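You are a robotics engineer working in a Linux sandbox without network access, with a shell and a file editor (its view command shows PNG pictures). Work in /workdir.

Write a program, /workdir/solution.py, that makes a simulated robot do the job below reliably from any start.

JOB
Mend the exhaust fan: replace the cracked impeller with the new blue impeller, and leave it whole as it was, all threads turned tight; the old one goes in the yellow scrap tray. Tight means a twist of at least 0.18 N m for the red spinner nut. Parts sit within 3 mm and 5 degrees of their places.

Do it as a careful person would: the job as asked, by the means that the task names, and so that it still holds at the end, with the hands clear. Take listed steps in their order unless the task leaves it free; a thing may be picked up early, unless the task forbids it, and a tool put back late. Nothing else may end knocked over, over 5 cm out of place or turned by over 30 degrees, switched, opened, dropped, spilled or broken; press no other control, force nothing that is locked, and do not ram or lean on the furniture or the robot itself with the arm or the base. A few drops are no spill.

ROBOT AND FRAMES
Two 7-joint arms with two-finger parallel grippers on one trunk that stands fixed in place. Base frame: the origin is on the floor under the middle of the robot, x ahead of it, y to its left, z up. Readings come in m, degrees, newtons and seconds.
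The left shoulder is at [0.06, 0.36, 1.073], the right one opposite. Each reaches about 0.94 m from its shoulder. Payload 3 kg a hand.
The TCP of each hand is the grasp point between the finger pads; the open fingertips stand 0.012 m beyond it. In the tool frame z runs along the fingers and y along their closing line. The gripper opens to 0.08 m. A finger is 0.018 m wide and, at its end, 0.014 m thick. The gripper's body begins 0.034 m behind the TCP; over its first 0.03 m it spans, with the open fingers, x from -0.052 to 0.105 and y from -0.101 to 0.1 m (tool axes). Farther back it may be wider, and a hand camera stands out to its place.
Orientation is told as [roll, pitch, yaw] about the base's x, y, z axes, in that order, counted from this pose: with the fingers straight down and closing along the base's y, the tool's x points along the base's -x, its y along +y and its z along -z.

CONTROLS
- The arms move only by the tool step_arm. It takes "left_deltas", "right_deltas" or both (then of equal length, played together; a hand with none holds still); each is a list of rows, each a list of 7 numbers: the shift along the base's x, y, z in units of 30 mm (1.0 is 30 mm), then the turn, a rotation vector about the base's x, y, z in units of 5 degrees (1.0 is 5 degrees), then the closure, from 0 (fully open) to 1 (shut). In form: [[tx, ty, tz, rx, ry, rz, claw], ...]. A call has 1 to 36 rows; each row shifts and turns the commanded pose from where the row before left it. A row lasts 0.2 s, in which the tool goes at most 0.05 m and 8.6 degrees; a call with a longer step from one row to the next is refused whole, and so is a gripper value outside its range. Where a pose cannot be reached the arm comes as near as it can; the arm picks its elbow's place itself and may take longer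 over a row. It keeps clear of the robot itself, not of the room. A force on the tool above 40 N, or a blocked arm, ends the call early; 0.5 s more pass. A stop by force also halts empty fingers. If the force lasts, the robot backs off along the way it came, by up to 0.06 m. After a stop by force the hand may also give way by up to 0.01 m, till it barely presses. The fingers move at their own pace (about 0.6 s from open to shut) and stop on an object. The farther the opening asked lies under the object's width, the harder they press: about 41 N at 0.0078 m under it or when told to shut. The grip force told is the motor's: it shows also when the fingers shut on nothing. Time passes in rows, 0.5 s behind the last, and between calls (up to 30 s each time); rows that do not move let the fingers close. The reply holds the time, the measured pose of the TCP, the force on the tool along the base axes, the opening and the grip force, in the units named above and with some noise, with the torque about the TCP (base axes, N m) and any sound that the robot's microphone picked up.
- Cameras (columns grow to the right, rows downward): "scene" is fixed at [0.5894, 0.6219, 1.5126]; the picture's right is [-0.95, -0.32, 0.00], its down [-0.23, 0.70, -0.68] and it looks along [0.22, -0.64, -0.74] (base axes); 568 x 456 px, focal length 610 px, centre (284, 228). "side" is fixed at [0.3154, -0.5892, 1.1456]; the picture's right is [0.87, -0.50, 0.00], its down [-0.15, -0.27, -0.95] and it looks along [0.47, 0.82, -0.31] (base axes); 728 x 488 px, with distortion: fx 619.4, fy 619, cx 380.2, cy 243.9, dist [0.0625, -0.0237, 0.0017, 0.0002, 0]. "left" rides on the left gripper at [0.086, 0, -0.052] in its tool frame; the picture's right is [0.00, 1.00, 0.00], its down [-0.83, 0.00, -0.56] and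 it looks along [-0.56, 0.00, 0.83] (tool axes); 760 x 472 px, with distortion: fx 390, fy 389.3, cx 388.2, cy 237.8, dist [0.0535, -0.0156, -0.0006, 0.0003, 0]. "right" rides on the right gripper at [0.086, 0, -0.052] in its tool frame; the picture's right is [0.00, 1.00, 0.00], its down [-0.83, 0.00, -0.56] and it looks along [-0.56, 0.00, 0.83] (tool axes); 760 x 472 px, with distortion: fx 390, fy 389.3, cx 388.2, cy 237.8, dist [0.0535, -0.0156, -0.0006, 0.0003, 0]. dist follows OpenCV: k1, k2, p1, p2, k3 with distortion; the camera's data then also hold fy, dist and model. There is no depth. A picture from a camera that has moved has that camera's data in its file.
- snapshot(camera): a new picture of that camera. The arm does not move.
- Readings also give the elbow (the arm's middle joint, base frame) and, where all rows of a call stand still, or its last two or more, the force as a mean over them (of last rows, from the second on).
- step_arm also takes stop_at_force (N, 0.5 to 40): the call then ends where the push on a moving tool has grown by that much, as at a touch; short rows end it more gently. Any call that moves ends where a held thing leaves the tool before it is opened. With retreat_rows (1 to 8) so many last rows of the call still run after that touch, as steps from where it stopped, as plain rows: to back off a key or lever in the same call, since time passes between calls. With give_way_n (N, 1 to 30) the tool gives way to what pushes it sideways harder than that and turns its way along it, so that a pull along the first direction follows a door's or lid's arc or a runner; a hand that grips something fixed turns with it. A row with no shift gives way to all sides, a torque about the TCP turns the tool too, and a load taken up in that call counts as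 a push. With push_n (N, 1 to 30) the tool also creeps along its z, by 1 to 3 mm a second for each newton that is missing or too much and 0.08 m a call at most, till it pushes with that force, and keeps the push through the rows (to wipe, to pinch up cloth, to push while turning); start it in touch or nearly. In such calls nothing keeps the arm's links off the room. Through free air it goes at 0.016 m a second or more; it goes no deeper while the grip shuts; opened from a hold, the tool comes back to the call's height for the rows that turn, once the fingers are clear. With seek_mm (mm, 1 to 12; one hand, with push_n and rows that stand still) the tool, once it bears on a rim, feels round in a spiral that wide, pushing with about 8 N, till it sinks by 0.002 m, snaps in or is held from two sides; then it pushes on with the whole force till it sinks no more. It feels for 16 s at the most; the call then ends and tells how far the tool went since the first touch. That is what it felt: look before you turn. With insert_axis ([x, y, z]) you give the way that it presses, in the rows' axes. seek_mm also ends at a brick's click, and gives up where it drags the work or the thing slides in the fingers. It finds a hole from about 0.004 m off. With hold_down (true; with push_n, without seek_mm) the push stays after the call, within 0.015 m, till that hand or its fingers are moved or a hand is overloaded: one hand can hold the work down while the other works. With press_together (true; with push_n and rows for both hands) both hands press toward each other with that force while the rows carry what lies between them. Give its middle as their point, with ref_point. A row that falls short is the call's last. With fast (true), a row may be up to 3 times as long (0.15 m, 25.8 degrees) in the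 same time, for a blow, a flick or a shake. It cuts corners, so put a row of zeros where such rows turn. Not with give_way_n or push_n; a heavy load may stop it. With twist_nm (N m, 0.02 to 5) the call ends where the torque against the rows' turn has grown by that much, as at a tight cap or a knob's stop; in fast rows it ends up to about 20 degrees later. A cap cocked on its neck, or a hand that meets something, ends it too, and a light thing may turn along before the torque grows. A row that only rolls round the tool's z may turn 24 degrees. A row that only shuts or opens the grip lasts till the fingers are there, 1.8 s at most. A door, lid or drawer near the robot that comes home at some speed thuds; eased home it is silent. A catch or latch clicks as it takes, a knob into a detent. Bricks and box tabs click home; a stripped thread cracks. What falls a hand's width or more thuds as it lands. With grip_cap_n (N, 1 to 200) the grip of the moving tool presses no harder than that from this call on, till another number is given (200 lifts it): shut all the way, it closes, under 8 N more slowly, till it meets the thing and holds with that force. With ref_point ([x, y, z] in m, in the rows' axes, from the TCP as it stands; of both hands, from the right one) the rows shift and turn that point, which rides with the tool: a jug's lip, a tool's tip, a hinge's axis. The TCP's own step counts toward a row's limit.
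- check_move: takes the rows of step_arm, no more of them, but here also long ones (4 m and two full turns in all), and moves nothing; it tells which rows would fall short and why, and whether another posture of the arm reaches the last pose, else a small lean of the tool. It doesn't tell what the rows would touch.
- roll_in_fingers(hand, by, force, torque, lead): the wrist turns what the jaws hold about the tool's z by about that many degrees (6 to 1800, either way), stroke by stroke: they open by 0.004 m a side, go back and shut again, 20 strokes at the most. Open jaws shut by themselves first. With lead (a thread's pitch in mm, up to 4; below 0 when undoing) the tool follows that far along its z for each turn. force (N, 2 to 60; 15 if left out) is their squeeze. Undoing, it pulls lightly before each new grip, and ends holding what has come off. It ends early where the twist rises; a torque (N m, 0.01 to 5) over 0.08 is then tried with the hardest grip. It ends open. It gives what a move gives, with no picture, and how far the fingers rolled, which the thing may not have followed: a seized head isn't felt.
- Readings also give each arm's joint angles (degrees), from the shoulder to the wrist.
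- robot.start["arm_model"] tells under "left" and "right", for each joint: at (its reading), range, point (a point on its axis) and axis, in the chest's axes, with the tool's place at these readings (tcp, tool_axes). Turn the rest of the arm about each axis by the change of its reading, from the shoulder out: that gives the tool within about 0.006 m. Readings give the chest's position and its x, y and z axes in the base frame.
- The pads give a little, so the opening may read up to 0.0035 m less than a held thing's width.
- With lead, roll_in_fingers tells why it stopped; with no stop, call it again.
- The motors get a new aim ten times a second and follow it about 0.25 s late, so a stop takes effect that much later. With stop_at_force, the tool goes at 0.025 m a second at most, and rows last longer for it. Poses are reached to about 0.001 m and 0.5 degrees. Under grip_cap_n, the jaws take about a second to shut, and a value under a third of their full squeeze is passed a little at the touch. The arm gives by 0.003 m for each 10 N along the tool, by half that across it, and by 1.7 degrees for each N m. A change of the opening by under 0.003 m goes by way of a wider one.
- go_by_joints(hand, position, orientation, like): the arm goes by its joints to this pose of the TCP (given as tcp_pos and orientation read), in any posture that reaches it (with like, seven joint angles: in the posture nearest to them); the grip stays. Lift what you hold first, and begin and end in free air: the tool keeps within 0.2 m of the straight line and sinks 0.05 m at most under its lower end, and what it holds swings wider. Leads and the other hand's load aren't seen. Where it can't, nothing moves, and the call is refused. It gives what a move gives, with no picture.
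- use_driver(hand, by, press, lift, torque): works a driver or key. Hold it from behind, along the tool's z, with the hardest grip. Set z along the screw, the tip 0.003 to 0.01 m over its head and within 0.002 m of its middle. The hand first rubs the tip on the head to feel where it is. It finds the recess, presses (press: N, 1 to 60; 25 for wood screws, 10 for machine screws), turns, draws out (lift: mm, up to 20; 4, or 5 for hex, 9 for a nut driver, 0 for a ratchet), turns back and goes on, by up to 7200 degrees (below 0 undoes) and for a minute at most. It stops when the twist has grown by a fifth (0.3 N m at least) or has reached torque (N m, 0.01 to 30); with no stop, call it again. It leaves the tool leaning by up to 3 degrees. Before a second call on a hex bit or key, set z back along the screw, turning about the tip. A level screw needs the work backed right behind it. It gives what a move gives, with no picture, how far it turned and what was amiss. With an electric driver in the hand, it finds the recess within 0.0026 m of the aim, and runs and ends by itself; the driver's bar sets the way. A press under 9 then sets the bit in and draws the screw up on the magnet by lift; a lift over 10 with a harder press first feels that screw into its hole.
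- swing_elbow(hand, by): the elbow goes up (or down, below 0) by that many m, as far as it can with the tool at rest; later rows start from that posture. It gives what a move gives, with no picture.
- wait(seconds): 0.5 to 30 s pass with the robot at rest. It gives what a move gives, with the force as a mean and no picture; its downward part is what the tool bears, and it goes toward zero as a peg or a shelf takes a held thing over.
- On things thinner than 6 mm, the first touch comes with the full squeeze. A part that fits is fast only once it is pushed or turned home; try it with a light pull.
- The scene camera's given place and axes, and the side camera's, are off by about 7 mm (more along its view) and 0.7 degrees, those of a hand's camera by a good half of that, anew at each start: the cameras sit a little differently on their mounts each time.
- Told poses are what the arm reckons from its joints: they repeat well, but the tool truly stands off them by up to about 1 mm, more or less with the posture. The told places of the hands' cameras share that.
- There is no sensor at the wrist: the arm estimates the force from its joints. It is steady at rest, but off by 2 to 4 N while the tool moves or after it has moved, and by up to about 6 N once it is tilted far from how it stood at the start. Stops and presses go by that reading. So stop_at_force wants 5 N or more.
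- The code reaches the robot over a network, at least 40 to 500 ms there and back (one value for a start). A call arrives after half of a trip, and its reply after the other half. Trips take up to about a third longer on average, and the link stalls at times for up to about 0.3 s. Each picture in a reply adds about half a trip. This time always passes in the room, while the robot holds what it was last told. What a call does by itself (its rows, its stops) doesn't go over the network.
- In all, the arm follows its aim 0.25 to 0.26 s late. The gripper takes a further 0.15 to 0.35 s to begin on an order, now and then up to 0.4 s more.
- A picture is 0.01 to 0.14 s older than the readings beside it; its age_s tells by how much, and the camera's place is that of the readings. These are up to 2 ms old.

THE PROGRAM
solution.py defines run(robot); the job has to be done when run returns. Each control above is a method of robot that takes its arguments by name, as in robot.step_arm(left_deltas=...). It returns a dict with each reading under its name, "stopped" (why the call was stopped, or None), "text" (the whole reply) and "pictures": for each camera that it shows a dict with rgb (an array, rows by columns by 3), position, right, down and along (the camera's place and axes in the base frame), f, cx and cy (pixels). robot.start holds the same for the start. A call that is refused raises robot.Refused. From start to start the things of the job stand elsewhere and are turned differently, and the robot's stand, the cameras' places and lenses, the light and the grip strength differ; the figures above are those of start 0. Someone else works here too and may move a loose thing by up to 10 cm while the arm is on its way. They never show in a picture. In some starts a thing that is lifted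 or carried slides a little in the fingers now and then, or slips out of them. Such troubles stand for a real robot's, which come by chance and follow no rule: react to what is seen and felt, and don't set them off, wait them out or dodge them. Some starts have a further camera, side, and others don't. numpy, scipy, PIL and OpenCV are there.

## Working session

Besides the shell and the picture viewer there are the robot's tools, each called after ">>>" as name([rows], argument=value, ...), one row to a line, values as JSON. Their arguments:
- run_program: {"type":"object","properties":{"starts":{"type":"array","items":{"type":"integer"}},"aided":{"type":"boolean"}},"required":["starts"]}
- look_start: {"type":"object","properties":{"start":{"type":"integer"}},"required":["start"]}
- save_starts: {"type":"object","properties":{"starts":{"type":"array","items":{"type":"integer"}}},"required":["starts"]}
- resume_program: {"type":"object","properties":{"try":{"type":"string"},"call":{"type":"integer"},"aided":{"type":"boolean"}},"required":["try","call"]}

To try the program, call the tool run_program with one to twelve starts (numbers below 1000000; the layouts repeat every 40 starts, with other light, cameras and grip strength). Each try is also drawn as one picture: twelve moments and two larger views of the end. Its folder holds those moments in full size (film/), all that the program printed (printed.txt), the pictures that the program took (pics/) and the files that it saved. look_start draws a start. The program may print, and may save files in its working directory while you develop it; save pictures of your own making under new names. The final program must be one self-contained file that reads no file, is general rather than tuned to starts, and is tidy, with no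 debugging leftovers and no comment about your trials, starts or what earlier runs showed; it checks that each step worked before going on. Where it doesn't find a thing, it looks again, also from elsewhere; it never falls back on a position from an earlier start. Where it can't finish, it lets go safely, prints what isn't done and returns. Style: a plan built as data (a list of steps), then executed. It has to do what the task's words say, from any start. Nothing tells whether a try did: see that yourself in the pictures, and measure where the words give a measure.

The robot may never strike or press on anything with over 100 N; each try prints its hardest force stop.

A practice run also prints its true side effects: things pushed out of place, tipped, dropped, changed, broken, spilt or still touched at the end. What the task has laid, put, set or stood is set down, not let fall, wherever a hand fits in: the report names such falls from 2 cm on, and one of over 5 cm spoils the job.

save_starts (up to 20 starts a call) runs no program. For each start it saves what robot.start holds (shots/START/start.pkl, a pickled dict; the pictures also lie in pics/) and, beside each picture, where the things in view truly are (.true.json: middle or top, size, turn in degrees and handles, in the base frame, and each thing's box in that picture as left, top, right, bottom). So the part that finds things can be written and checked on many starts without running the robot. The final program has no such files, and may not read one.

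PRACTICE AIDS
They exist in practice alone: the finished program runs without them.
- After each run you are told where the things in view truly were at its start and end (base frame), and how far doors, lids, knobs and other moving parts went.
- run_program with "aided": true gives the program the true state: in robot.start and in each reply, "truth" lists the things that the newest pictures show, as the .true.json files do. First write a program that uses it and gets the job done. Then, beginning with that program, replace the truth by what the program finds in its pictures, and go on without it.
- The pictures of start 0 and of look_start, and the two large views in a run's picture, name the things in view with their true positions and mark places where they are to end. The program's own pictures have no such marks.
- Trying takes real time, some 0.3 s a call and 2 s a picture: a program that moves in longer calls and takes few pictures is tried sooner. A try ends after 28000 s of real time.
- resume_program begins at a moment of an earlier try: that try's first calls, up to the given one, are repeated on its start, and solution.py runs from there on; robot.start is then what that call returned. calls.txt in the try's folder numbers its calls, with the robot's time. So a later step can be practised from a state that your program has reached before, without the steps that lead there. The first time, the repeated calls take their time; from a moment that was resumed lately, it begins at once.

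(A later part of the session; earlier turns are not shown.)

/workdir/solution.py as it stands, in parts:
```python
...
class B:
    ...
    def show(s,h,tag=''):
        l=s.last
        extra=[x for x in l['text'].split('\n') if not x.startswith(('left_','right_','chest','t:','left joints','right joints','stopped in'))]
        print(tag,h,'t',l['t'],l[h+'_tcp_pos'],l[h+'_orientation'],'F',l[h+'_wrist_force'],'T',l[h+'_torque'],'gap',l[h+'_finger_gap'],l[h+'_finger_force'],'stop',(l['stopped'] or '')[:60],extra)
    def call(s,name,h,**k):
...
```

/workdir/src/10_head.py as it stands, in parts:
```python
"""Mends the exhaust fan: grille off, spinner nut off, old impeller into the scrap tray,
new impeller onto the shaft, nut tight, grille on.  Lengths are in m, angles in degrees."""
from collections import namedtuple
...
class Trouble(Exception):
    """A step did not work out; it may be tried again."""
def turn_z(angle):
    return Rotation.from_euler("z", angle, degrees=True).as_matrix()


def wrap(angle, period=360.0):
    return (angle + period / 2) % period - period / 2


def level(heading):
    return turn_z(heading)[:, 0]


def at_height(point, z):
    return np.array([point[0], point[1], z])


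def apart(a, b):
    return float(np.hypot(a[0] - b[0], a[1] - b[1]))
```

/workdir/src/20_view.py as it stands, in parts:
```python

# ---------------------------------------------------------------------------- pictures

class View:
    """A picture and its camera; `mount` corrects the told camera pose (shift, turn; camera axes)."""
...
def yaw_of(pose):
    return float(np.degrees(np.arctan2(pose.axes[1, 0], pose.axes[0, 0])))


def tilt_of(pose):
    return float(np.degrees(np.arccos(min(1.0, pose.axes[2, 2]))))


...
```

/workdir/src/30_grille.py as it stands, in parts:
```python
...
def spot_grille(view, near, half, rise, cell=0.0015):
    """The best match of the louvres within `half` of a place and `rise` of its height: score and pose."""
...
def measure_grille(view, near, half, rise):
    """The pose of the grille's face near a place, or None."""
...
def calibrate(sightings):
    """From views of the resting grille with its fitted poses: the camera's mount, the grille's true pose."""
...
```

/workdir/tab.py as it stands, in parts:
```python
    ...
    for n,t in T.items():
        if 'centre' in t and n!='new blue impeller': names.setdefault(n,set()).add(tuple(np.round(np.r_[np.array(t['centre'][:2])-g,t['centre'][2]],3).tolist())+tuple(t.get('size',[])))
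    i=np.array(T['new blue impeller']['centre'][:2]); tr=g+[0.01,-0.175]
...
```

```bash
cd /workdir; cat > src/50_arm.py <<'E'

# ---------------------------------------------------------------------------- the arms

FINGERS_DOWN = np.diag([-1.0, 1.0, -1.0])
OPENING, TIP, FINGER_HALF = 0.08, 0.012, 0.009
WRIST_BACK, WRIST_OFFSET, STRETCH_LIMIT = 0.207, 0.088, 0.709
HAND_POINTS = np.array(
    [[x, y, z] for x in (-0.025, 0.025) for y in np.linspace(-0.101, 0.101, 9) for z in (-0.034, -0.065, -0.095)]
    + [[-0.052, y, z] for y in (-0.025, 0.025) for z in (-0.034, -0.095)]
    + [[x, y, z] for x in (0.06, 0.085, 0.11) for y in (-0.025, 0.025) for z in (-0.049, -0.095)]
    + [0.06 * level(a) - 0.12 * UP for a in range(0, 360, 45)])


class Slipped(Trouble):
    """The held thing has left the fingers."""


def tool_axes(heading, lean):
    """Fingers down, turned by `heading` and tipped forward by `lean` about their closing line."""
    return turn_z(heading) @ Rotation.from_euler("y", -lean, degrees=True).as_matrix() @ FINGERS_DOWN


def tip_depth(lean):
    """How far the lowest corner of a finger is under the TCP."""
    return TIP * np.cos(np.radians(lean)) + FINGER_HALF * abs(np.sin(np.radians(lean)))


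class Arm:
    """One arm, moved by TCP position, heading and lean."""

    def __init__(self, job, name):
        self.job, self.name = job, name
        self.side = 1 if name == "left" else -1
        self.shoulder = np.array([0.06, 0.36 * self.side, 1.073])
        self.rest = self.shoulder + [0.39, 0, 0]
        self.mount = np.zeros(6)
        self.closure = 0.0
        self.held = None

    def read(self, what):
        return np.array(self.job.reading[f"{self.name}_{what}"], float)

    @property
    def pos(self):
        return self.read("tcp_pos")

    @property
    def axes(self):
        return Rotation.from_euler("xyz", self.read("orientation"), degrees=True).as_matrix() @ FINGERS_DOWN

    @property
    def heading(self):
        middle = -75 * self.side
        return middle + wrap(np.degrees(np.arctan2(-self.axes[0, 1], self.axes[1, 1])) - middle)

    @property
    def lean(self):
        return float(np.degrees(np.arcsin(self.axes[:, 2] @ level(self.heading))))

    def outward(self, point):
        return float(np.degrees(np.arctan2(point[1] - self.shoulder[1], point[0] - self.shoulder[0])))

    def stretch(self, point, heading=0.0, lean=0.0):
        """How far the wrist is from the shoulder with the TCP at a point."""
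        along = tool_axes(heading, lean)[:, 2]
        span = point - WRIST_BACK * along - self.shoulder
        return float(np.hypot(np.linalg.norm(np.cross(span, along)) - WRIST_OFFSET, span @ along))

    def reaches(self, point, heading=0.0, lean=0.0):
        return self.stretch(point, heading, lean) <= STRETCH_LIMIT

    def play(self, steps, **guards):
        """Plays (shift, turn) rows; tells why they were stopped, or None."""
        rows = [[*map(float, shift / 0.03), *map(float, turn / 5), self.closure] for shift, turn in steps]
        for first in range(0, len(rows), 36):
            self.job.reading = self.job.robot.step_arm(**{f"{self.name}_deltas": rows[first:first + 36]}, **guards)
            stopped = self.job.reading["stopped"]
            if self.held and self.read("finger_gap") < 0.6 * self.held.width:
                lost, self.held = self.held, None
                raise Slipped(f"the {lost.name} slipped out of the fingers")
            if stopped:
                return stopped
        return None

    def hold_still(self, rows=2, **guards):
        return self.play([(np.zeros(3), np.zeros(3))] * rows, **guards)

    def follow(self, stops, step=0.035, settle=1, **guards):
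        """Goes in straight lines through (position, heading, lean) stops."""
        steps, axes = [], self.axes
        last = np.r_[self.pos, self.heading, self.lean]
        for pos, heading, lean in stops:
            goal = np.r_[pos, heading, lean]
            turn = np.hypot(*(goal - last)[3:]) + (0 if steps else 2)
            count = int(np.ceil(max(np.linalg.norm((goal - last)[:3]) / step, turn / 6.5, 1e-6)))
            for between in np.linspace(last, goal, count + 1)[1:]:
                then = tool_axes(*between[3:])
                steps.append(((goal - last)[:3] / count, Rotation.from_matrix(then @ axes.T).as_rotvec(degrees=True)))
                axes = then
            last = goal
        return self.play(steps + [(np.zeros(3), np.zeros(3))] * settle, **guards)

    def go(self, pos, heading=None, lean=None, via=(), step=0.035, within=0.004):
        """Moves through free air and makes sure that the hand got there."""
        goal = (pos, self.heading if heading is None else heading, self.lean if lean is None else lean)
        for stops in ([*via, goal], [goal], [goal]):
            if self.follow(stops, step):
                raise Trouble(f"the {self.name} arm was stopped: {self.job.reading['stopped']}")
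            if np.linalg.norm(self.pos - pos) <= within:
                return
        if np.linalg.norm(self.pos - pos) > 0.005:
            raise Trouble(f"the {self.name} arm does not get to {np.round(pos, 3)}")

    def travel(self, pos, heading, lean, height, **how):
        """Up to `height`, across, and down to the goal."""
        start = at_height(self.pos, max(height, self.pos[2]))
        self.go(pos, heading, lean, [(start, self.heading, self.lean),
                                     (at_height(pos, max(height, pos[2])), heading, lean)], **how)

    def shift(self, offset, step=0.002, **guards):
        count = max(1, int(np.ceil(np.linalg.norm(offset) / step)))
        return self.play([(offset / count, np.zeros(3))] * count, **guards)

    def lower_to(self, z, force=7):
        """Sinks gently to a height; tells whether something was met on the way."""
        return bool(self.shift((z - self.pos[2]) * UP, stop_at_force=force))

    def roll(self, angle, step=16, **guards):
        count = int(np.ceil(abs(angle) / step))
        return self.play([(np.zeros(3), angle / count * UP)] * count, **guards)

    def open_to(self, gap):
        self.held = None
        self.closure = float(np.clip(1 - gap / OPENING, 0, 1))
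        self.hold_still(1)

    def clasp(self, part):
        """Shuts the fingers and makes sure that they have the part."""
        self.closure = 1.0
        self.hold_still(1)
        self.hold_still(1)
        gap = float(self.read("finger_gap"))
        if not part.width - 0.004 < gap < part.width + 0.002:
            raise Trouble(f"the fingers did not close on the {part.name} (gap {gap:.3f} m)")
        self.held = part

    def look(self):
        return View(self.job.snapshot(self.name), self.mount)

E
cat > src/60_job.py <<'E'

# ---------------------------------------------------------------------------- the job

Part = namedtuple("Part", "name width")
GRILLE, NUT = Part("grille", KNOB_WIDTH), Part("spinner nut", NUT_WIDTH)
OLD_IMPELLER, NEW_IMPELLER = Part("cracked impeller", HUB_WIDTH), Part("new impeller", HUB_WIDTH)
Block = namedtuple("Block", "low high")
Carry = namedtuple("Carry", "arm lean headings lift")
SEARCH_MIDDLE = np.array([0.70, 0.0, 0.83])
HOVER = 0.07
STROKE = 160


class Job:
    """What is known about the fan so far, and the steps that work on it."""

    def __init__(self, robot):
        self.robot, self.reading = robot, robot.start
        self.left, self.right = self.arms = Arm(self, "left"), Arm(self, "right")
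        self.face = None        # pose of the fitted grille's face
        self.seen_by = {}       # that face's middle as each arm reckons it
        self.blocks = {}        # what a hand has to keep clear of
        self.places = {}        # where loose things were last seen or put

    def snapshot(self, camera):
        return self.robot.snapshot(camera=camera)["pictures"][camera]

    def under_face(self, depth):
        return self.face.pos[2] - depth

    @property
    def safe_height(self):
        return self.face.pos[2] + 0.13

    def on_axis(self, arm, z):
        return at_height(self.seen_by[arm], z)

    def retire(self, arm):
        if np.linalg.norm(arm.pos - arm.rest) > 0.02:
            arm.travel(arm.rest, 0, 0, self.safe_height if self.face else arm.pos[2])

    def approach(self, arm, pos, heading, lean, **how):
        """Clears the other arm away and brings this one to a pose from above."""
        self.retire(self.right if arm is self.left else self.left)
        near = apart(arm.pos, pos) < 0.03 and abs(arm.heading - heading) < 10
        arm.travel(pos, heading, lean, pos[2] if near or not self.face else self.safe_height, **how)

    def view_from_above(self, arm, point, heading, back=0.0, height=HOVER, lean=0.0):
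        """A picture of a point, from nearer the shoulder where the arm does not reach over it."""
        pos = point + height * UP - back * level(heading)
        while not arm.reaches(pos, heading, lean):
            pos = pos - 0.005 * level(arm.outward(pos))
        self.approach(arm, pos, heading, lean)
        return arm.look()

    # ------------------------------------------------------------------------ grasps

    def clearance(self, pos, heading, lean):
        points = pos + HAND_POINTS @ tool_axes(heading, lean).T
        gaps = [points[:, 2].min() - self.under_face(TABLE_UNDER)]
        for block in self.blocks.values():
            gaps.append(np.linalg.norm(np.clip(points, block.low, block.high) - points, axis=1).min())
        return min(gaps)

    def best_heading(self, arm, pos, lean, headings=None):
        """The cheapest heading for working at a point, with its cost, or None."""
        outward = arm.outward(pos)
        options = []
        for heading in headings or outward + arm.side * np.arange(-190, 101, 10):
            if all(arm.reaches(pos + rise * UP, heading, lean) for rise in (0, HOVER)):
                gap = self.clearance(pos, heading, lean)
                if gap > 0.005:
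                    options.append((abs(heading - outward) / 15 + 400 * max(0, 0.025 - gap), float(heading)))
        return min(options, default=None)

    def plan_carry(self, points, arms, headings=None, lifts=(0.0,)):
        """An arm, a lean and a heading at each point that reach them all with the hand clear, or None."""
        options = []
        for arm in arms:
            for lean in sorted(range(-36, 37, 4), key=abs):
                for lift in lifts:
                    found = [self.best_heading(arm, p + (tip_depth(lean) + lift) * UP, lean, headings) for p in points]
                    if all(found):
                        cost = abs(lean) + 2000 * lift + sum(c for c, _ in found)
                        options.append((cost, Carry(arm, lean, [h for _, h in found], tip_depth(lean) + lift)))
        return min(options, key=lambda option: option[0])[1] if options else None

    def pick(self, part, carry, tips, find):
        """Grips a part with the fingertips at `tips`, after looking at it from just above."""
        arm, heading = carry.arm, carry.headings[0]
        arm.open_to(part.width + 0.024)
        self.approach(arm, tips + (carry.lift + HOVER) * UP, heading, carry.lean)
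        spot = find(arm.look())
        if spot is None or apart(spot, tips) > 0.012:
            raise Trouble(f"the {part.name} is not where it was")
        grip = at_height(spot, tips[2] + carry.lift)
        arm.go(grip + 0.03 * UP, heading, carry.lean, within=0.0007)
        if arm.lower_to(grip[2]) and arm.pos[2] > grip[2] + 0.003:
            raise Trouble(f"the fingers met something over the {part.name}")
        arm.go(grip, heading, carry.lean, within=0.0007)
        arm.clasp(part)

    def set_down(self, arm, pos, heading, lean, height):
        """Carries the held part over `pos`, lowers it till it stands, lets go and rises."""
        part = arm.held
        arm.travel(pos + 0.02 * UP, heading, lean, height, step=0.02)
        if not arm.lower_to(pos[2] - 0.012):
            raise Trouble(f"nothing bears the {part.name} there")
        dev("set down", part.name, arm.pos - pos)
        arm.open_to(part.width + 0.016)
        arm.go(arm.pos + HOVER * UP)

    # ------------------------------------------------------------------------ steps

    def find_fan(self):
        views = sorted(self.robot.start["pictures"].items(), key=lambda item: item[0] not in ("left", "right"))
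        best = (0.0, None)
        for _, picture in views:
            best = max(best, spot_grille(View(picture), SEARCH_MIDDLE, 0.3, 0.03, 0.002), key=lambda b: b[0])
            if best[0] > 0.45:
                break
        self.face = best[1]

    def calibrate_cameras(self):
        for arm in (self.right, self.left):
            sightings = []
            for swing in (-65, 0, 65):
                heading = arm.outward(self.face.pos) + swing * arm.side
                view = self.view_from_above(arm, self.face.pos, heading, back=0.04, height=0.125)
                pose = measure_grille(view, self.face.pos, 0.04, 0.025)
                if pose is None:
                    raise Trouble("the grille does not show where it was spotted")
                sightings.append((view, pose))
            arm.mount, self.face = calibrate(sightings)
            self.seen_by[arm] = self.face.pos
            dev("calib", arm.name, self.face.pos - FAN, yaw_of(self.face))
        self.blocks["fan"] = Block(at_height(self.face.pos - GRILLE_HALF, 0), self.face.pos + [GRILLE_HALF, GRILLE_HALF, -FLANGE_UNDER])

    def find_parking(self):
        for pos in ([0.56, 0.52, 1.14], [0.62, 0.60, 1.14]):
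            self.approach(self.left, np.array(pos), 0, 0)
            self.left.look()
        self.places["parking"] = at_height(FAN + [0.02, 0.655, 0], 0.88)
        self.blocks["bench"] = Block(at_height(FAN + [-0.075, 0.275, 0], 0), at_height(FAN + 1, 0.88))

    def take_grille_off(self):
        arm = self.left
        parked = self.places["parking"] + GRILLE_DEPTH * UP
        carry = self.grille_carry = self.plan_carry([self.face.pos, parked], [arm], [yaw_of(self.face)], (0.001,))
        heading, lean = carry.headings[0], carry.lean
        dev("carry", carry[1:])
        arm.open_to(KNOB_WIDTH + 0.024)
        self.approach(arm, self.face.pos + 0.035 * UP, heading, lean, within=0.0007)
        if not arm.lower_to(self.face.pos[2] - 0.008):
            raise Trouble("the fingertips do not meet the grille")
        z = arm.pos[2] - tip_depth(lean)
        dev("face z", z - FAN[2], arm.read("wrist_force"))
        for each in self.arms:
            each.mount[:3] += self.robot.start["pictures"][each.name]["down"][2] * np.array([0, 1, 0]) * (z - self.seen_by[each][2])
            each.mount[:3] += self.robot.start["pictures"][each.name]["along"][2] * np.array([0, 0, 1]) * (z - self.seen_by[each][2])
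            self.seen_by[each] = at_height(self.seen_by[each], z)
        self.face = Pose(at_height(self.face.pos, z), self.face.axes)
        self.blocks["fan"].high[2] = z - FLANGE_UNDER
        arm.go(self.face.pos + carry.lift * UP, heading, lean, within=0.0007)
        arm.clasp(GRILLE)
        self.seat = arm.pos
        dev("seat", self.seat - FAN, arm.read("wrist_force"))
        inhand(arm, "grille")
        if arm.shift(0.02 * UP, stop_at_force=25):
            raise Trouble("the grille does not come off")
        self.set_down(arm, parked + carry.lift * UP, heading, lean, parked[2] + 0.06)
        self.places[GRILLE] = parked
        inhand(arm, "grille")

    def centre_on_nut(self, arm, z):
        """Feels the nut's axis by gripping it along two lines."""
        centre = self.on_axis(arm, z)
        for swing in (45, -45):
            heading = arm.outward(centre) + swing
            arm.go(centre, heading, 0, within=0.0007)
            arm.clasp(NUT)
            line = level(heading + 90)
            centre = centre + line * (line @ (arm.pos - centre))
            arm.open_to(NUT_WIDTH + 0.012)
        dev("nut centre", centre - self.on_axis(arm, z), centre - FAN)
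        self.seen_by[arm] = at_height(centre, self.face.pos[2])

    def unscrew_nut(self):
        z = self.under_face(HUB_UNDER) + TIP + 0.003
        arm = self.nut_arm = min(self.arms, key=lambda a: a.stretch(at_height(self.face.pos, z)))
        outward = arm.outward(self.face.pos)
        arm.open_to(NUT_WIDTH + 0.016)
        self.approach(arm, self.on_axis(arm, z + HOVER), outward + 45, 0)
        inhand(arm, "nut")
        arm.go(self.on_axis(arm, z + 0.025), within=0.0007)
        if arm.lower_to(z):
            raise Trouble("the fingers met something over the nut")
        self.centre_on_nut(arm, z)
        for strokes in range(1, 31):
            arm.go(self.on_axis(arm, z + (strokes - 1) * STROKE / 360 * NUT_PITCH), outward - STROKE / 2, 0)
            arm.clasp(NUT)
            arm.roll(STROKE)
            before = arm.pos[2]
            arm.shift(0.004 * UP)
            arm.hold_still()
            dev2("pull", strokes, arm.pos[2] - before, arm.read("wrist_force"), arm.read("torque")[2])
            if arm.pos[2] - before > 0.0025:
                break
            arm.shift(-0.004 * UP)
            arm.open_to(NUT_WIDTH + 0.012)
        else:
            raise Trouble("the nut does not come off")
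        self.nut_strokes = strokes
        dev("strokes", strokes)
        corners = [self.face.pos + self.face.axes @ [x * FLANGE_CORNER, y * FLANGE_CORNER, -FLANGE_UNDER] for x in (-1, 1) for y in (-1, 1)]
        corner = min(corners, key=lambda c: apart(c, arm.shoulder))
        arm.shift(0.008 * UP)
        inhand(arm, "nut")
        self.set_down(arm, corner + (TIP + 0.003) * UP, outward, 0, arm.pos[2])
        self.places[NUT] = corner
        self.blocks["nut"] = Block(at_height(corner - NUT_WIDTH / 2, 0), corner + [NUT_WIDTH / 2, NUT_WIDTH / 2, NUT_HEIGHT])
        inhand(arm, "nut")

    def scrap_old_impeller(self):
        arm = self.right
        self.view_from_above(arm, self.face.pos + [0, -0.17, -0.07], 0, 0.03, 0.2)
        tray = at_height(TRUE["yellow scrap tray"]["centre"], self.under_face(TABLE_UNDER) + TRAY_FLOOR)
        tips = self.on_axis(arm, self.under_face(HUB_UNDER) - 0.012)
        goal = tray + (HUB_HEIGHT - 0.012) * UP
        carry = self.plan_carry([tips, goal], [arm], lifts=(0, 0.002, 0.004))
        dev("carry", carry[1:])
        self.pick(OLD_IMPELLER, carry, tips, lambda view: tips)
        inhand(arm, "cracked")
        if arm.shift(0.05 * UP, 0.005, stop_at_force=15):
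            raise Trouble("the cracked impeller does not come off the shaft")
        self.set_down(arm, goal + carry.lift * UP, carry.headings[1], carry.lean, arm.pos[2] + 0.015)
        inhand(arm, "cracked")

    def fit_new_impeller(self):
        self.view_from_above(self.left, self.face.pos + [0, 0.16, -0.07], 0, 0.03, 0.2)
        tips = hub_axis("new blue impeller") - 0.012 * UP
        goal = at_height(self.face.pos, self.under_face(HUB_UNDER) - 0.012)
        carry = self.plan_carry([tips, goal], self.arms, lifts=(0, 0.002, 0.004))
        dev("carry", carry.arm.name, carry[1:])
        arm = carry.arm
        self.pick(NEW_IMPELLER, carry, tips, lambda view: hub_axis("new blue impeller"))
        inhand(arm, "new blue")
        seated = self.on_axis(arm, goal[2] + carry.lift)
        over = seated + (HUB_HEIGHT + HUB_UNDER - SHAFT_UNDER + 0.01) * UP
        arm.travel(over, carry.headings[1], carry.lean, over[2] + 0.012, step=0.02, within=0.0007)
        inhand(arm, "new blue")
        arm.hold_still(3, push_n=8, seek_mm=5, insert_axis=[0, 0, -1])
        dev("seek", arm.pos - seated, self.reading["stopped"], extra(self.reading))
        if arm.pos[2] > seated[2] + 0.01:
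            raise Trouble("the new impeller did not go down the shaft")
        arm.open_to(HUB_WIDTH + 0.016)
        arm.go(arm.pos + HOVER * UP)
        inhand(arm, "new blue")

    def start_nut(self):
        arm = self.nut_arm
        outward = arm.outward(self.face.pos)
        carry = Carry(arm, 0, [outward], TIP)
        self.pick(NUT, carry, self.places[NUT] + 0.0025 * UP, lambda view: np.array(TRUE["red spinner nut"]["centre"]))
        del self.blocks["nut"]
        inhand(arm, "nut")
        on_tip = self.on_axis(arm, self.under_face(SHAFT_UNDER) + TIP + 0.0025)
        arm.travel(on_tip + 0.008 * UP, outward + STROKE / 2, 0, on_tip[2] + 0.01, step=0.02, within=0.0007)
        inhand(arm, "nut")
        arm.hold_still(3, push_n=8, seek_mm=4)
        dev("seek", arm.pos - on_tip, self.reading["stopped"], extra(self.reading))
        arm.roll(-STROKE, 8, push_n=5, twist_nm=0.25)
        dev("first", arm.pos - on_tip, self.reading["stopped"])
        inhand(arm, "nut")
        arm.open_to(NUT_WIDTH + 0.012)

    def tighten_nut(self):
        arm = self.nut_arm
        outward = arm.outward(self.face.pos)
        z = self.under_face(HUB_UNDER) + TIP + 0.003
        for strokes in range(1, self.nut_strokes + 6):
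            arm.go(self.on_axis(arm, z + max(0, self.nut_strokes - strokes - 3) * STROKE / 360 * NUT_PITCH), outward + STROKE / 2, 0)
            arm.clasp(NUT)
            stopped = arm.roll(-STROKE, twist_nm=0.25)
            arm.hold_still(3)
            dev2("stroke", strokes, arm.heading - outward, arm.read("torque")[2], stopped)
            arm.open_to(NUT_WIDTH + 0.012)
            if stopped:
                break
        dev("strokes", strokes)
        inhand(arm, "nut")
        for _ in range(2):
            arm.go(self.on_axis(arm, z), outward + STROKE / 2, 0)
            arm.roll(-20, 4)
            idle = [arm.hold_still(4) or arm.read("torque")[2] for _ in range(4)]
            arm.clasp(NUT)
            stopped = arm.roll(-40, 4, twist_nm=0.5)
            load = [arm.hold_still(4) or arm.read("torque")[2] for _ in range(4)]
            dev("proof", np.array(idle), np.array(load), arm.read("finger_force"), stopped, extra(self.reading))
            arm.open_to(NUT_WIDTH + 0.012)
            inhand(arm, "nut")
        arm.go(arm.pos + HOVER * UP)

    def put_grille_on(self):
        carry = self.grille_carry
        arm, heading, lean = carry.arm, carry.headings[0], carry.lean
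        parked = self.places[GRILLE]
        arm.open_to(KNOB_WIDTH + 0.024)
        self.approach(arm, parked + 0.125 * UP - 0.04 * level(heading), heading, lean)
        pose = measure_grille(arm.look(), parked, 0.11, 0.012)
        dev("parked", pose.pos - parked, yaw_of(pose), tilt_of(pose))
        turn = wrap(yaw_of(pose) - heading, 90)
        arm.go(pose.pos + 0.035 * UP, heading + turn, lean, within=0.0007)
        arm.lower_to(pose.pos[2])
        dev("touch", arm.pos[2] - tip_depth(lean) - pose.pos[2])
        arm.go(at_height(pose.pos, arm.pos[2] + 0.001), heading + turn, lean, within=0.0007)
        arm.clasp(GRILLE)
        inhand(arm, "grille")
        arm.travel(self.seat + 0.025 * UP, heading, lean, parked[2] + 0.06, step=0.02, within=0.0007)
        inhand(arm, "grille")
        arm.lower_to(self.seat[2] - 0.004, 15)
        dev("pressed", arm.pos - self.seat, self.reading["stopped"], extra(self.reading))
        if arm.pos[2] > self.seat[2] + 0.002:
            arm.hold_still(3, push_n=20, seek_mm=4, insert_axis=[0, 0, -1])
            dev("seek", arm.pos - self.seat, self.reading["stopped"], extra(self.reading))
        arm.open_to(KNOB_WIDTH + 0.016)
        arm.go(arm.pos + HOVER * UP)
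        inhand(arm, "grille")

    def clear_hands(self):
        for arm in self.arms:
            self.retire(arm)

E
cat > src/90_run.py <<'E'

PLAN = [
    ("find the fan", Job.find_fan),
    ("line the hand cameras up on the grille", Job.calibrate_cameras),
    ("find a free place for the grille", Job.find_parking),
    ("take the grille off", Job.take_grille_off),
    ("unscrew the spinner nut", Job.unscrew_nut),
    ("put the cracked impeller in the scrap tray", Job.scrap_old_impeller),
    ("fit the new impeller", Job.fit_new_impeller),
    ("start the spinner nut", Job.start_nut),
    ("tighten the spinner nut", Job.tighten_nut),
    ("put the grille on", Job.put_grille_on),
    ("clear the hands", Job.clear_hands),
]


def run(robot):
    job = Job(robot)
    for name, step in PLAN:
        dev("==", name, job.reading["t"])
        try:
            step(job)
        except Trouble as trouble:
            print("FAILED", name, trouble, job.reading["text"][:300])
            return
E
cat > dev/aid.py <<'E'

# ---- development aids
import json
TRUE, LOG = {}, open("log.txt", "w")
FAN = np.zeros(3)
def fmt(a):
    if isinstance(a, np.ndarray): return np.array2string(a, precision=4, suppress_small=True, separator=",").replace(" ", "")
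    if isinstance(a, (float, np.floating)): return f"{a:.4f}"
    return str(a)
def dev(*a): print(*map(fmt, a), file=LOG, flush=True)
def dev2(*a): dev("  .", *a)
def extra(r): return [x for x in r["text"].split("\n") if not x.startswith(("left", "right", "chest", "t:"))]
def note(r):
    for t in r.get("truth", []): TRUE[t["name"]] = t
def hub_axis(name):
    t = TRUE[name]; return at_height(np.array(t["centre"]) - 0.0022 * level(t["yaw"]), t["foot_top_z"][1])
SHOTS = []
def _snapshot(self, camera):
    r = self.robot.snapshot(camera=camera); note(r)
    SHOTS.append(dict(camera=camera, truth=r.get("truth"), mount=getattr(self, camera).mount.tolist() if camera in ("left", "right") else None,
                      tcp=self.reading.get(camera + "_tcp_pos"), ori=self.reading.get(camera + "_orientation"), gap=self.reading.get(camera + "_finger_gap"), step=STEP[0]))
    json.dump(SHOTS, open("shots.json", "w"))
    return r["pictures"][camera]
Job.snapshot = _snapshot
STEP = [""]
_dev = dev
def dev(*a):
    if a[0] == "==": STEP[0] = a[1]
    _dev(*a)
def inhand(arm, key):
    arm.look()
    for n, t in TRUE.items():
        if key in n:
            c = hub_axis(n) if "impeller" in n else at_height(t["centre"], t["foot_top_z"][1])
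            dev("   true", key, "top-tcp", np.round((c - arm.pos) * 1000), "top-fan", np.round((c - FAN) * 1000), t["yaw"], t["tilt"])
_init = Job.__init__
def _new(self, robot):
    _init(self, robot); note(robot.start)
    if TRUE: FAN[:] = at_height(TRUE["white grille"]["centre"], 0.8325)
Job.__init__ = _new
E
cat > dev/build.sh <<'E'
cd /workdir; cat src/*.py dev/aid.py > solution.py; python -c "import ast;ast.parse(open('solution.py').read())"
E
sh dev/build.sh
```

```text
(no output)
```

>>> run_program(starts=[3], aided=true)

```text
start 3: the program ran to its end; ended at 797 s after 348 calls; force stops 0; side effects: none; picture: runs/016_start3/film.png
truly, at the start (base frame, m): new blue impeller middle [0.739, 0.179, 0.756], turned -9.0 degrees; red spinner nut middle [0.685, 0.01, 0.815], turned -90.0 degrees; white grille middle [0.685, 0.01, 0.822], turned -90.0 degrees; cracked impeller middle [0.685, 0.008, 0.79], turned -90.0 degrees; scrap top [0.695, -0.165, 0.744], turned -90.0 degrees; kitchen scale tare button middle [0.724, 0.415, 0.899], slid to -0.0 (shut 0.0, open 0.002); white outlet module middle [0.64, -0.33, 0.754], turned -90.0 degrees; yellow scrap tray middle [0.695, -0.165, 0.752], turned -90.0 degrees; kitchen scale middle [0.81, 0.47, 0.889], turned -90.0 degrees; white switch module middle [0.64, -0.399, 0.756], turned -90.0 degrees; speed knob middle [0.75, -0.305, 0.749], turned -90.0 degrees; black fuse module middle [0.64, -0.456, 0.758], turned -90.0 degrees
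truly, at the end (base frame, m): new blue impeller middle [0.685, 0.007, 0.79], turned -83.0 degrees; red spinner nut middle [0.685, 0.01, 0.815], turned -30.0 degrees; white grille middle [0.685, 0.01, 0.822], turned -90.0 degrees; cracked impeller middle [0.697, -0.167, 0.76], turned -18.0 degrees; scrap top [0.695, -0.165, 0.744], turned -90.0 degrees; kitchen scale tare button middle [0.724, 0.415, 0.899], slid to -0.0 (shut 0.0, open 0.002); white switch module middle [0.64, -0.399, 0.756], turned -90.0 degrees; white outlet module middle [0.64, -0.33, 0.754], turned -90.0 degrees; black fuse module middle [0.64, -0.456, 0.758], turned -90.0 degrees; white switch module middle [0.64, -0.513, 0.756], turned -90.0 degrees; kitchen scale middle [0.81, 0.47, 0.889], turned -90.0 degrees; grey regulator module middle [0.64, -0.582, 0.759], turned -90.0 degrees; speed knob middle [0.75, -0.305, 0.749], turned -90.0 degrees
truly, parts that move: kitchen scale tare button slides from 0 (shut) to 2 (open) mm: -0 at the start, -0 to -0 on the way, -0 at the end; right test bench drawer slides from 0 (shut) to 385 (open) mm: 0 at the start, 0 to 0 on the way, 0 at the end; red test button slides from 0 (shut) to 4 (open) mm: -0 at the start, -0 to -0 on the way, -0 at the end; tester needle turns from 0 (shut) to 95 (open) degrees: 0 at the start, 0 to 0 on the way, 0 at the end
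```

```bash
cd /workdir; cut -c1-260 runs/016_start3/log.txt
```

```text
== find the fan 0.0000
== line the hand cameras up on the grille 0.0000
calib right [0.0013,-0.0008,0.0026] -0.2631
calib left [-0.0008,-0.0002,0.0066] 0.0343
== find a free place for the grille 38.3000
== take the grille off 47.1000
carry (0, [0.03426516032039473, 0.03426516032039473], np.float64(0.013000000000000001))
face z 0.0007 [-1.4,1.,0.]
seat [-0.0006,-0.0004,0.0136] [-3.7,1.2,1.6]
   true grille top-tcp [1.,0.,-2.] top-fan [0.,0.,11.] -90.0000 0
set down grille [0.0001,0.0017,0.0007]
   true grille top-tcp [0.,1.,-72.] top-fan [20.,657.,92.] -90.0000 0
== unscrew the spinner nut 90.0000
   true nut top-tcp [2.,-1.,-66.] top-fan [0.,0.,-8.] -90.0000 0
nut centre [0.0004,-0.0002,0.] [-0.0003,-0.0004,-0.0108]
  . pull 1 0.0001 [8.2,-3.5,-8.3] -0.0400
  . pull 2 0.0000 [6.1,-0.5,-9.4] 0.0300
  . pull 3 0.0000 [7.1,-2.,-8.3] -0.1500
  . pull 4 0.0000 [8.4,-4.7,-8.2] -0.2000
  . pull 5 0.0000 [4.,-2.,-6.1] 0.1000
  . pull 6 0.0000 [-3.9,-1.4,-6.5] -0.1200
  . pull 7 0.0000 [-6.8,0.2,-7.] -0.1300
  . pull 8 0.0000 [-6.4,-0.1,-6.2] -0.0300
  . pull 9 0.0000 [-3.9,-1.,-8.] 0.0400
  . pull 10 0.0000 [-3.6,1.2,-6.7] 0.0200
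  . pull 11 0.0000 [-2.9,-2.3,-7.8] -0.0100
  . pull 12 0.0000 [-7.,0.8,-6.6] -0.1800
  . pull 13 0.0000 [-6.1,1.2,-6.3] 0.0000
  . pull 14 0.0038 [-1.3,-1.1,-3.3] -0.0300
strokes 14
   true nut top-tcp [1.,1.,4.] top-fan [2.,0.,10.] -11.0000 0
set down spinner nut [-0.0005,0.,-0.0014]
   true nut top-tcp [2.,1.,-66.] top-fan [-52.,52.,-8.] -91.0000 0
== put the cracked impeller in the scrap tray 376.1000
carry (0, [-9.47809589505793, 57.07102129131909], np.float64(0.012))
   true cracked top-tcp [-1.,0.,-0.] top-fan [-0.,0.,-26.] -85.0000 0
set down cracked impeller [0.0007,-0.0001,0.0033]
   true cracked top-tcp [0.,-1.,-73.] top-fan [10.,-176.,-56.] -18.0000 0
== fit the new impeller 415.4000
carry left (0, [45.05525693992436, -29.291870869806814], np.float64(0.012))
   true new blue top-tcp [0.,-0.,0.] top-fan [52.,169.,-60.] -9.0000 0
   true new blue top-tcp [-1.,0.,0.] top-fan [-1.,0.,24.] -83.0000 0
seek [0.0003,-0.0007,-0.0008] stopped in row 3 (left hand): it sank and bears again, or is held from two sides; the commanded pose is now the measured one ['the left tool went since the first touch: [-0.0008, 0.0, 0.0]', 'stopped in row 3 (left hand): it sank 
   true new blue top-tcp [-0.,0.,-71.] top-fan [-0.,-1.,-26.] -83.0000 0
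== start the spinner nut 460.8000
   true nut top-tcp [-0.,1.,3.] top-fan [-52.,53.,-8.] -91.0000 0
   true nut top-tcp [0.,0.,3.] top-fan [0.,0.,7.] -11.0000 1
seek [0.0003,0.0004,-0.001] stopped in row 3 (left hand): it sank and bears again, or is held from two sides; the commanded pose is now the measured one ['the left tool went since the first touch: [0.0, 0.0, -0.0001]', 'stopped in row 3 (left hand): it sank an
first [0.,-0.0003,-0.0014] None
   true nut top-tcp [0.,1.,3.] top-fan [0.,0.,-2.] -171.0000 0
== tighten the spinner nut 495.8000
  . stroke 1 -80.3074 -0.2300 None
  . stroke 2 -79.7078 0.0200 None
  . stroke 3 -80.2074 -0.1500 None
  . stroke 4 -80.5085 -0.0500 None
  . stroke 5 -79.7081 -0.1200 None
  . stroke 6 -80.4088 -0.1800 None
  . stroke 7 -80.3074 -0.2000 None
  . stroke 8 -79.7081 -0.1000 None
  . stroke 9 -80.1085 -0.1500 None
  . stroke 10 -80.2081 -0.0700 None
  . stroke 11 -80.5081 -0.2600 None
  . stroke 12 -80.1078 -0.1700 None
  . stroke 13 -9.8081 -0.4500 stopped in row 7 (left hand): the torque grew by the amount asked; the commanded pose is now the measured one
strokes 13
   true nut top-tcp [-0.,1.,2.] top-fan [0.,0.,-8.] -24.0000 0
proof [0.03,0.03,0.02,0.03] [0.04,0.08,0.01,-0.11] 44. None []
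   true nut top-tcp [-0.,1.,4.] top-fan [0.,0.,-8.] -30.0000 0
proof [-0.16,-0.17,-0.17,-0.18] [-0.14,0.05,-0.09,-0.14] 44. None []
   true nut top-tcp [1.,1.,4.] top-fan [0.,0.,-8.] -30.0000 0
== put the grille on 751.6000
parked [-0.0006,0.0019,0.0004] -0.0111 0.0567
touch -0.0001
   true grille top-tcp [1.,0.,-2.] top-fan [20.,657.,92.] -90.0000 0
   true grille top-tcp [2.,1.,-2.] top-fan [1.,1.,36.] -90.0000 0
pressed [-0.0004,-0.0001,-0.0001] None ['heard: snap']
   true grille top-tcp [1.,-1.,-68.] top-fan [0.,0.,11.] -90.0000 0
== clear the hands 792.3000
```

View /workdir/runs/016_start3/film.png

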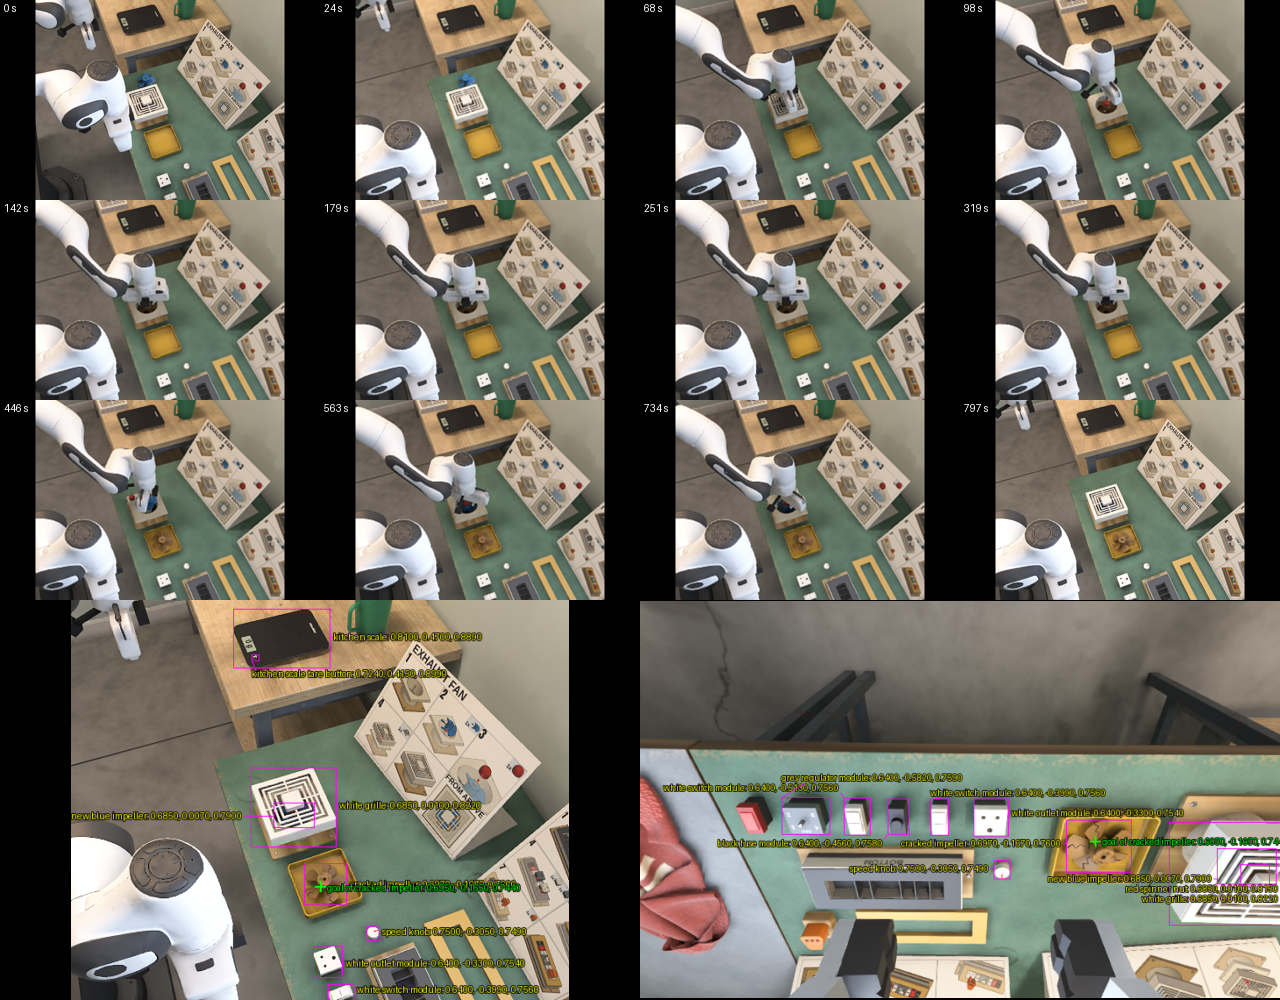

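```bash
cd /workdir; ls -l --time-style=full-iso runs/016_start3/{solution.py,calls.txt,pics/000_left.png,log.txt,film.png} | cut -c30-; sed -n '95,112p;296,325p' runs/016_start3/calls.txt | cut -c1-200
```

```text
158 1970-01-01 00:00:00.000000000 +0000 runs/016_start3/calls.txt
390 1970-01-01 00:00:00.000000000 +0000 runs/016_start3/film.png
391 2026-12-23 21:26:54.329123555 +0000 runs/016_start3/log.txt
146 1970-01-01 00:00:00.000000000 +0000 runs/016_start3/pics/000_left.png
611 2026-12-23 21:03:27.811737022 +0000 runs/016_start3/solution.py
95 219.9 s step_arm
96 221.3 s step_arm
97 222.6 s step_arm
98 224.5 s step_arm
99 230.6 s step_arm
100 232.2 s step_arm
101 233.3 s step_arm
102 236.2 s step_arm
103 237.5 s step_arm
104 238.8 s step_arm
105 240.2 s step_arm
106 242.1 s step_arm
107 248.3 s step_arm
108 249.8 s step_arm
109 251.0 s step_arm
110 253.9 s step_arm
111 255.2 s step_arm
112 256.5 s step_arm
296 690.9 s step_arm
297 692.4 s step_arm
298 692.8 s snapshot
299 697.1 s step_arm
300 699.0 s step_arm
301 700.6 s step_arm
302 702.4 s step_arm
303 704.2 s step_arm
304 705.9 s step_arm
305 707.4 s step_arm
306 708.5 s step_arm
307 713.0 s step_arm
308 714.7 s step_arm
309 716.4 s step_arm
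310 718.1 s step_arm
311 719.8 s step_arm
312 721.4 s step_arm
313 721.9 s snapshot
314 725.2 s step_arm
315 727.3 s step_arm
316 729.0 s step_arm
317 730.8 s step_arm
318 732.5 s step_arm
319 734.3 s step_arm
320 735.9 s step_arm
321 736.9 s step_arm
322 741.1 s step_arm
323 742.8 s step_arm
324 744.5 s step_arm
325 746.2 s step_arm
```

```bash
cd /workdir; sed -n '30,60p' runs/016_start3/calls.txt | tr '\n' ';'; cat > dev/e4.py <<'E'
def run(robot):
    job=Job(robot); arm=job.left
    arm.closure=1-(NUT_WIDTH+0.012)/OPENING
    c=arm.pos; print(c, arm.heading, arm.read('finger_gap'))
    def yaw():
        arm.look(); return TRUE['red spinner nut']['yaw']
    def tq(): return float(arm.read('torque')[2])
    arm.roll(90,22)
    for tw in (0.06,0.09,0.12):
        arm.roll(-8,4); t0=tq(); h=arm.heading
        s=arm.roll(-16,4,twist_nm=tw); print('open',tw,t0,tq(),round(arm.heading-h,1),bool(s))
    for tw,step in ((0.2,4),(0.25,4),(0.3,4),(0.35,4),(0.25,1),(0.3,12),(0.4,12)):
        arm.go(c,20,0); arm.roll(-8,4); t0=tq(); arm.clasp(NUT); t1=tq(); h=arm.heading
        s=arm.roll(-24 if step>1 else -10,step,twist_nm=tw); print('grip',tw,step,t0,t1,tq(),round(arm.heading-h,1),bool(s),yaw())
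        arm.open_to(NUT_WIDTH+0.012)
    arm.go(c,20,0); arm.clasp(NUT)
    for i in range(6):
        arm.shift(0.003*UP); print('pull',round(arm.pos[2]-c[2],4),arm.read('wrist_force'))
E
cat src/[1-6]*.py dev/aid.py dev/e4.py > solution.py
```

```text
30 72.7 s step_arm;31 80.8 s step_arm;32 83.0 s step_arm;33 87.1 s step_arm;34 88.5 s step_arm;35 90.0 s step_arm;36 90.4 s snapshot;37 92.1 s step_arm;38 97.9 s step_arm;39 98.4 s snapshot;40 100.1 s step_arm;41 103.7 s step_arm;42 105.0 s step_arm;43 106.3 s step_arm;44 109.1 s step_arm;45 110.2 s step_arm;46 112.9 s step_arm;47 117.0 s step_arm;48 118.5 s step_arm;49 119.7 s step_arm;50 121.6 s step_arm;51 124.0 s step_arm;52 125.5 s step_arm;53 126.7 s step_arm;54 129.6 s step_arm;55 131.0 s step_arm;56 132.4 s step_arm;57 133.7 s step_arm;58 136.1 s step_arm;59 142.2 s step_arm;60 143.8 s step_arm;
```

```bash
cd /workdir; python - <<'E'
s=open('dev/e4.py').read()
s=s.replace("    arm.closure=1-(NUT_WIDTH+0.012)/OPENING\n","    arm.open_to(NUT_WIDTH+0.012)\n")
s=s.replace("c=arm.pos; print","c=at_height([0.6847,0.0096],0.8217); arm.go(c,-30,0); print")
open('dev/e4.py','w').write(s)
E
cat src/[1-6]*.py dev/aid.py dev/e4.py > solution.py; sed -i 's/^    if TRUE: FAN.*$/    pass/' solution.py
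```

```text
(no output)
```

>>> resume_program(try="016_start3", call=42, aided=true)

```text
start 3: the program ran to its end; ended at 207 s after 67 calls; force stops 0; side effects: xf spinner is still touched; picture: runs/017_start3/film.png
truly, at the start (base frame, m): new blue impeller middle [0.739, 0.179, 0.756], turned -9.0 degrees; red spinner nut middle [0.685, 0.01, 0.815], turned -90.0 degrees; white grille middle [0.685, 0.01, 0.822], turned -90.0 degrees; cracked impeller middle [0.685, 0.008, 0.79], turned -90.0 degrees; scrap top [0.695, -0.165, 0.744], turned -90.0 degrees; kitchen scale tare button middle [0.724, 0.415, 0.899], slid to -0.0 (shut 0.0, open 0.002); white outlet module middle [0.64, -0.33, 0.754], turned -90.0 degrees; yellow scrap tray middle [0.695, -0.165, 0.752], turned -90.0 degrees; kitchen scale middle [0.81, 0.47, 0.889], turned -90.0 degrees; white switch module middle [0.64, -0.399, 0.756], turned -90.0 degrees; speed knob middle [0.75, -0.305, 0.749], turned -90.0 degrees; black fuse module middle [0.64, -0.456, 0.758], turned -90.0 degrees
truly, at the end (base frame, m): new blue impeller middle [0.739, 0.179, 0.756], turned -9.0 degrees; red spinner nut middle [0.685, 0.01, 0.815], turned -103.0 degrees; white grille middle [0.705, 0.667, 0.902], turned -90.0 degrees; cracked impeller middle [0.685, 0.008, 0.79], turned -90.0 degrees; scrap top [0.695, -0.165, 0.744], turned -90.0 degrees; yellow scrap tray middle [0.695, -0.165, 0.752], turned -90.0 degrees; speed knob middle [0.75, -0.305, 0.749], turned -90.0 degrees; white outlet module middle [0.64, -0.33, 0.754], turned -90.0 degrees; exhaust fan leaflet middle [1.046, 0.014, 0.873], turned -80.0 degrees; white switch module middle [0.64, -0.399,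 0.756], turned -90.0 degrees; black fuse module middle [0.64, -0.456, 0.758], turned -90.0 degrees; white switch module middle [0.64, -0.513, 0.756], turned -90.0 degrees; kitchen scale tare button middle [0.724, 0.415, 0.899], slid to -0.0 (shut 0.0, open 0.002); grey regulator module middle [0.64, -0.582, 0.759], turned -90.0 degrees
truly, parts that move: kitchen scale tare button slides from 0 (shut) to 2 (open) mm: -0 at the start, -0 to -0 on the way, -0 at the end; right test bench drawer slides from 0 (shut) to 385 (open) mm: 0 at the start, 0 to 0 on the way, 0 at the end
[0.6847 0.0096 0.8217] -30.09860371674972 0.0381
open 0.06 0.16 -0.02 -15.9 False
open 0.09 -0.04 -0.18 -16.5 False
open 0.12 0.02 0.02 -16.2 False
grip 0.2 4 -0.09 -0.1 -0.38 -12.5 True -100.0
grip 0.25 4 -0.03 -0.14 -0.23 -9.1 True -100.0
grip 0.3 4 0.09 0.04 0.02 -20.3 True -101.0
grip 0.35 4 -0.03 -0.07 -0.17 -8.3 True -101.0
grip 0.25 1 -0.14 -0.03 0.13 -9.8 False -102.0
grip 0.3 12 -0.2 -0.37 -0.26 -11.7 True -102.0
grip 0.4 12 0.0 -0.11 -0.3 -14.9 True -103.0
pull 0.0005 [-1.4 -1.1 -5.1]
pull 0.0006 [  0.9  -3.7 -13. ]
pull 0.0006 [  2.1  -3.8 -18.6]
pull 0.0007 [  5.3  -5.3 -23.9]
pull 0.0026 [  6.3  -6.5 -26.6]
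pull 0.0028 [  9.1  -7.8 -31.4]
```

```bash
cd /workdir; cat runs/017_start3/printed.txt; tail -1 runs/017_start3/calls.txt
```

```text
[0.6847 0.0096 0.8217] -30.09860371674972 0.0381
open 0.06 0.16 -0.02 -15.9 False
open 0.09 -0.04 -0.18 -16.5 False
open 0.12 0.02 0.02 -16.2 False
grip 0.2 4 -0.09 -0.1 -0.38 -12.5 True -100.0
grip 0.25 4 -0.03 -0.14 -0.23 -9.1 True -100.0
grip 0.3 4 0.09 0.04 0.02 -20.3 True -101.0
grip 0.35 4 -0.03 -0.07 -0.17 -8.3 True -101.0
grip 0.25 1 -0.14 -0.03 0.13 -9.8 False -102.0
grip 0.3 12 -0.2 -0.37 -0.26 -11.7 True -102.0
grip 0.4 12 0.0 -0.11 -0.3 -14.9 True -103.0
pull 0.0005 [-1.4 -1.1 -5.1]
pull 0.0006 [  0.9  -3.7 -13. ]
pull 0.0006 [  2.1  -3.8 -18.6]
pull 0.0007 [  5.3  -5.3 -23.9]
pull 0.0026 [  6.3  -6.5 -26.6]
pull 0.0028 [  9.1  -7.8 -31.4]
109 206.6 s step_arm
```

```bash
cd /workdir; for s in 0 1 2 3 4 5 6 7 8 9 10 11; do echo $s $(stat -c %y runs/014_start$s/Ls.pkl | cut -c12-19) $(stat -c %y runs/014_start$s/T.json | cut -c12-19) $(tail -1 runs/014_start$s/calls.txt); done; ls src dev
```

```text
0 20:38:44 20:39:29 19 36.7 s step_arm
1 20:38:44 20:39:26 19 30.2 s step_arm
2 20:38:44 20:39:21 19 27.7 s step_arm
3 20:38:06 20:38:58 19 34.5 s step_arm
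4 20:37:30 20:38:23 19 32.5 s step_arm
5 20:38:08 20:38:54 19 30.2 s step_arm
6 20:38:08 20:38:57 19 32.7 s step_arm
7 20:37:30 20:38:17 19 29.0 s step_arm
8 20:38:07 20:38:51 19 25.9 s step_arm
9 20:37:30 20:38:17 19 30.0 s step_arm
10 20:38:42 20:39:23 19 30.7 s step_arm
11 20:37:30 20:38:16 19 27.1 s step_arm
dev:
aid.py
base.py
build.sh
cam.py
e1.py
e2.py
e3.py
e4.py
m.py

src:
10_head.py
20_view.py
30_grille.py
50_arm.py
60_job.py
90_run.py
```

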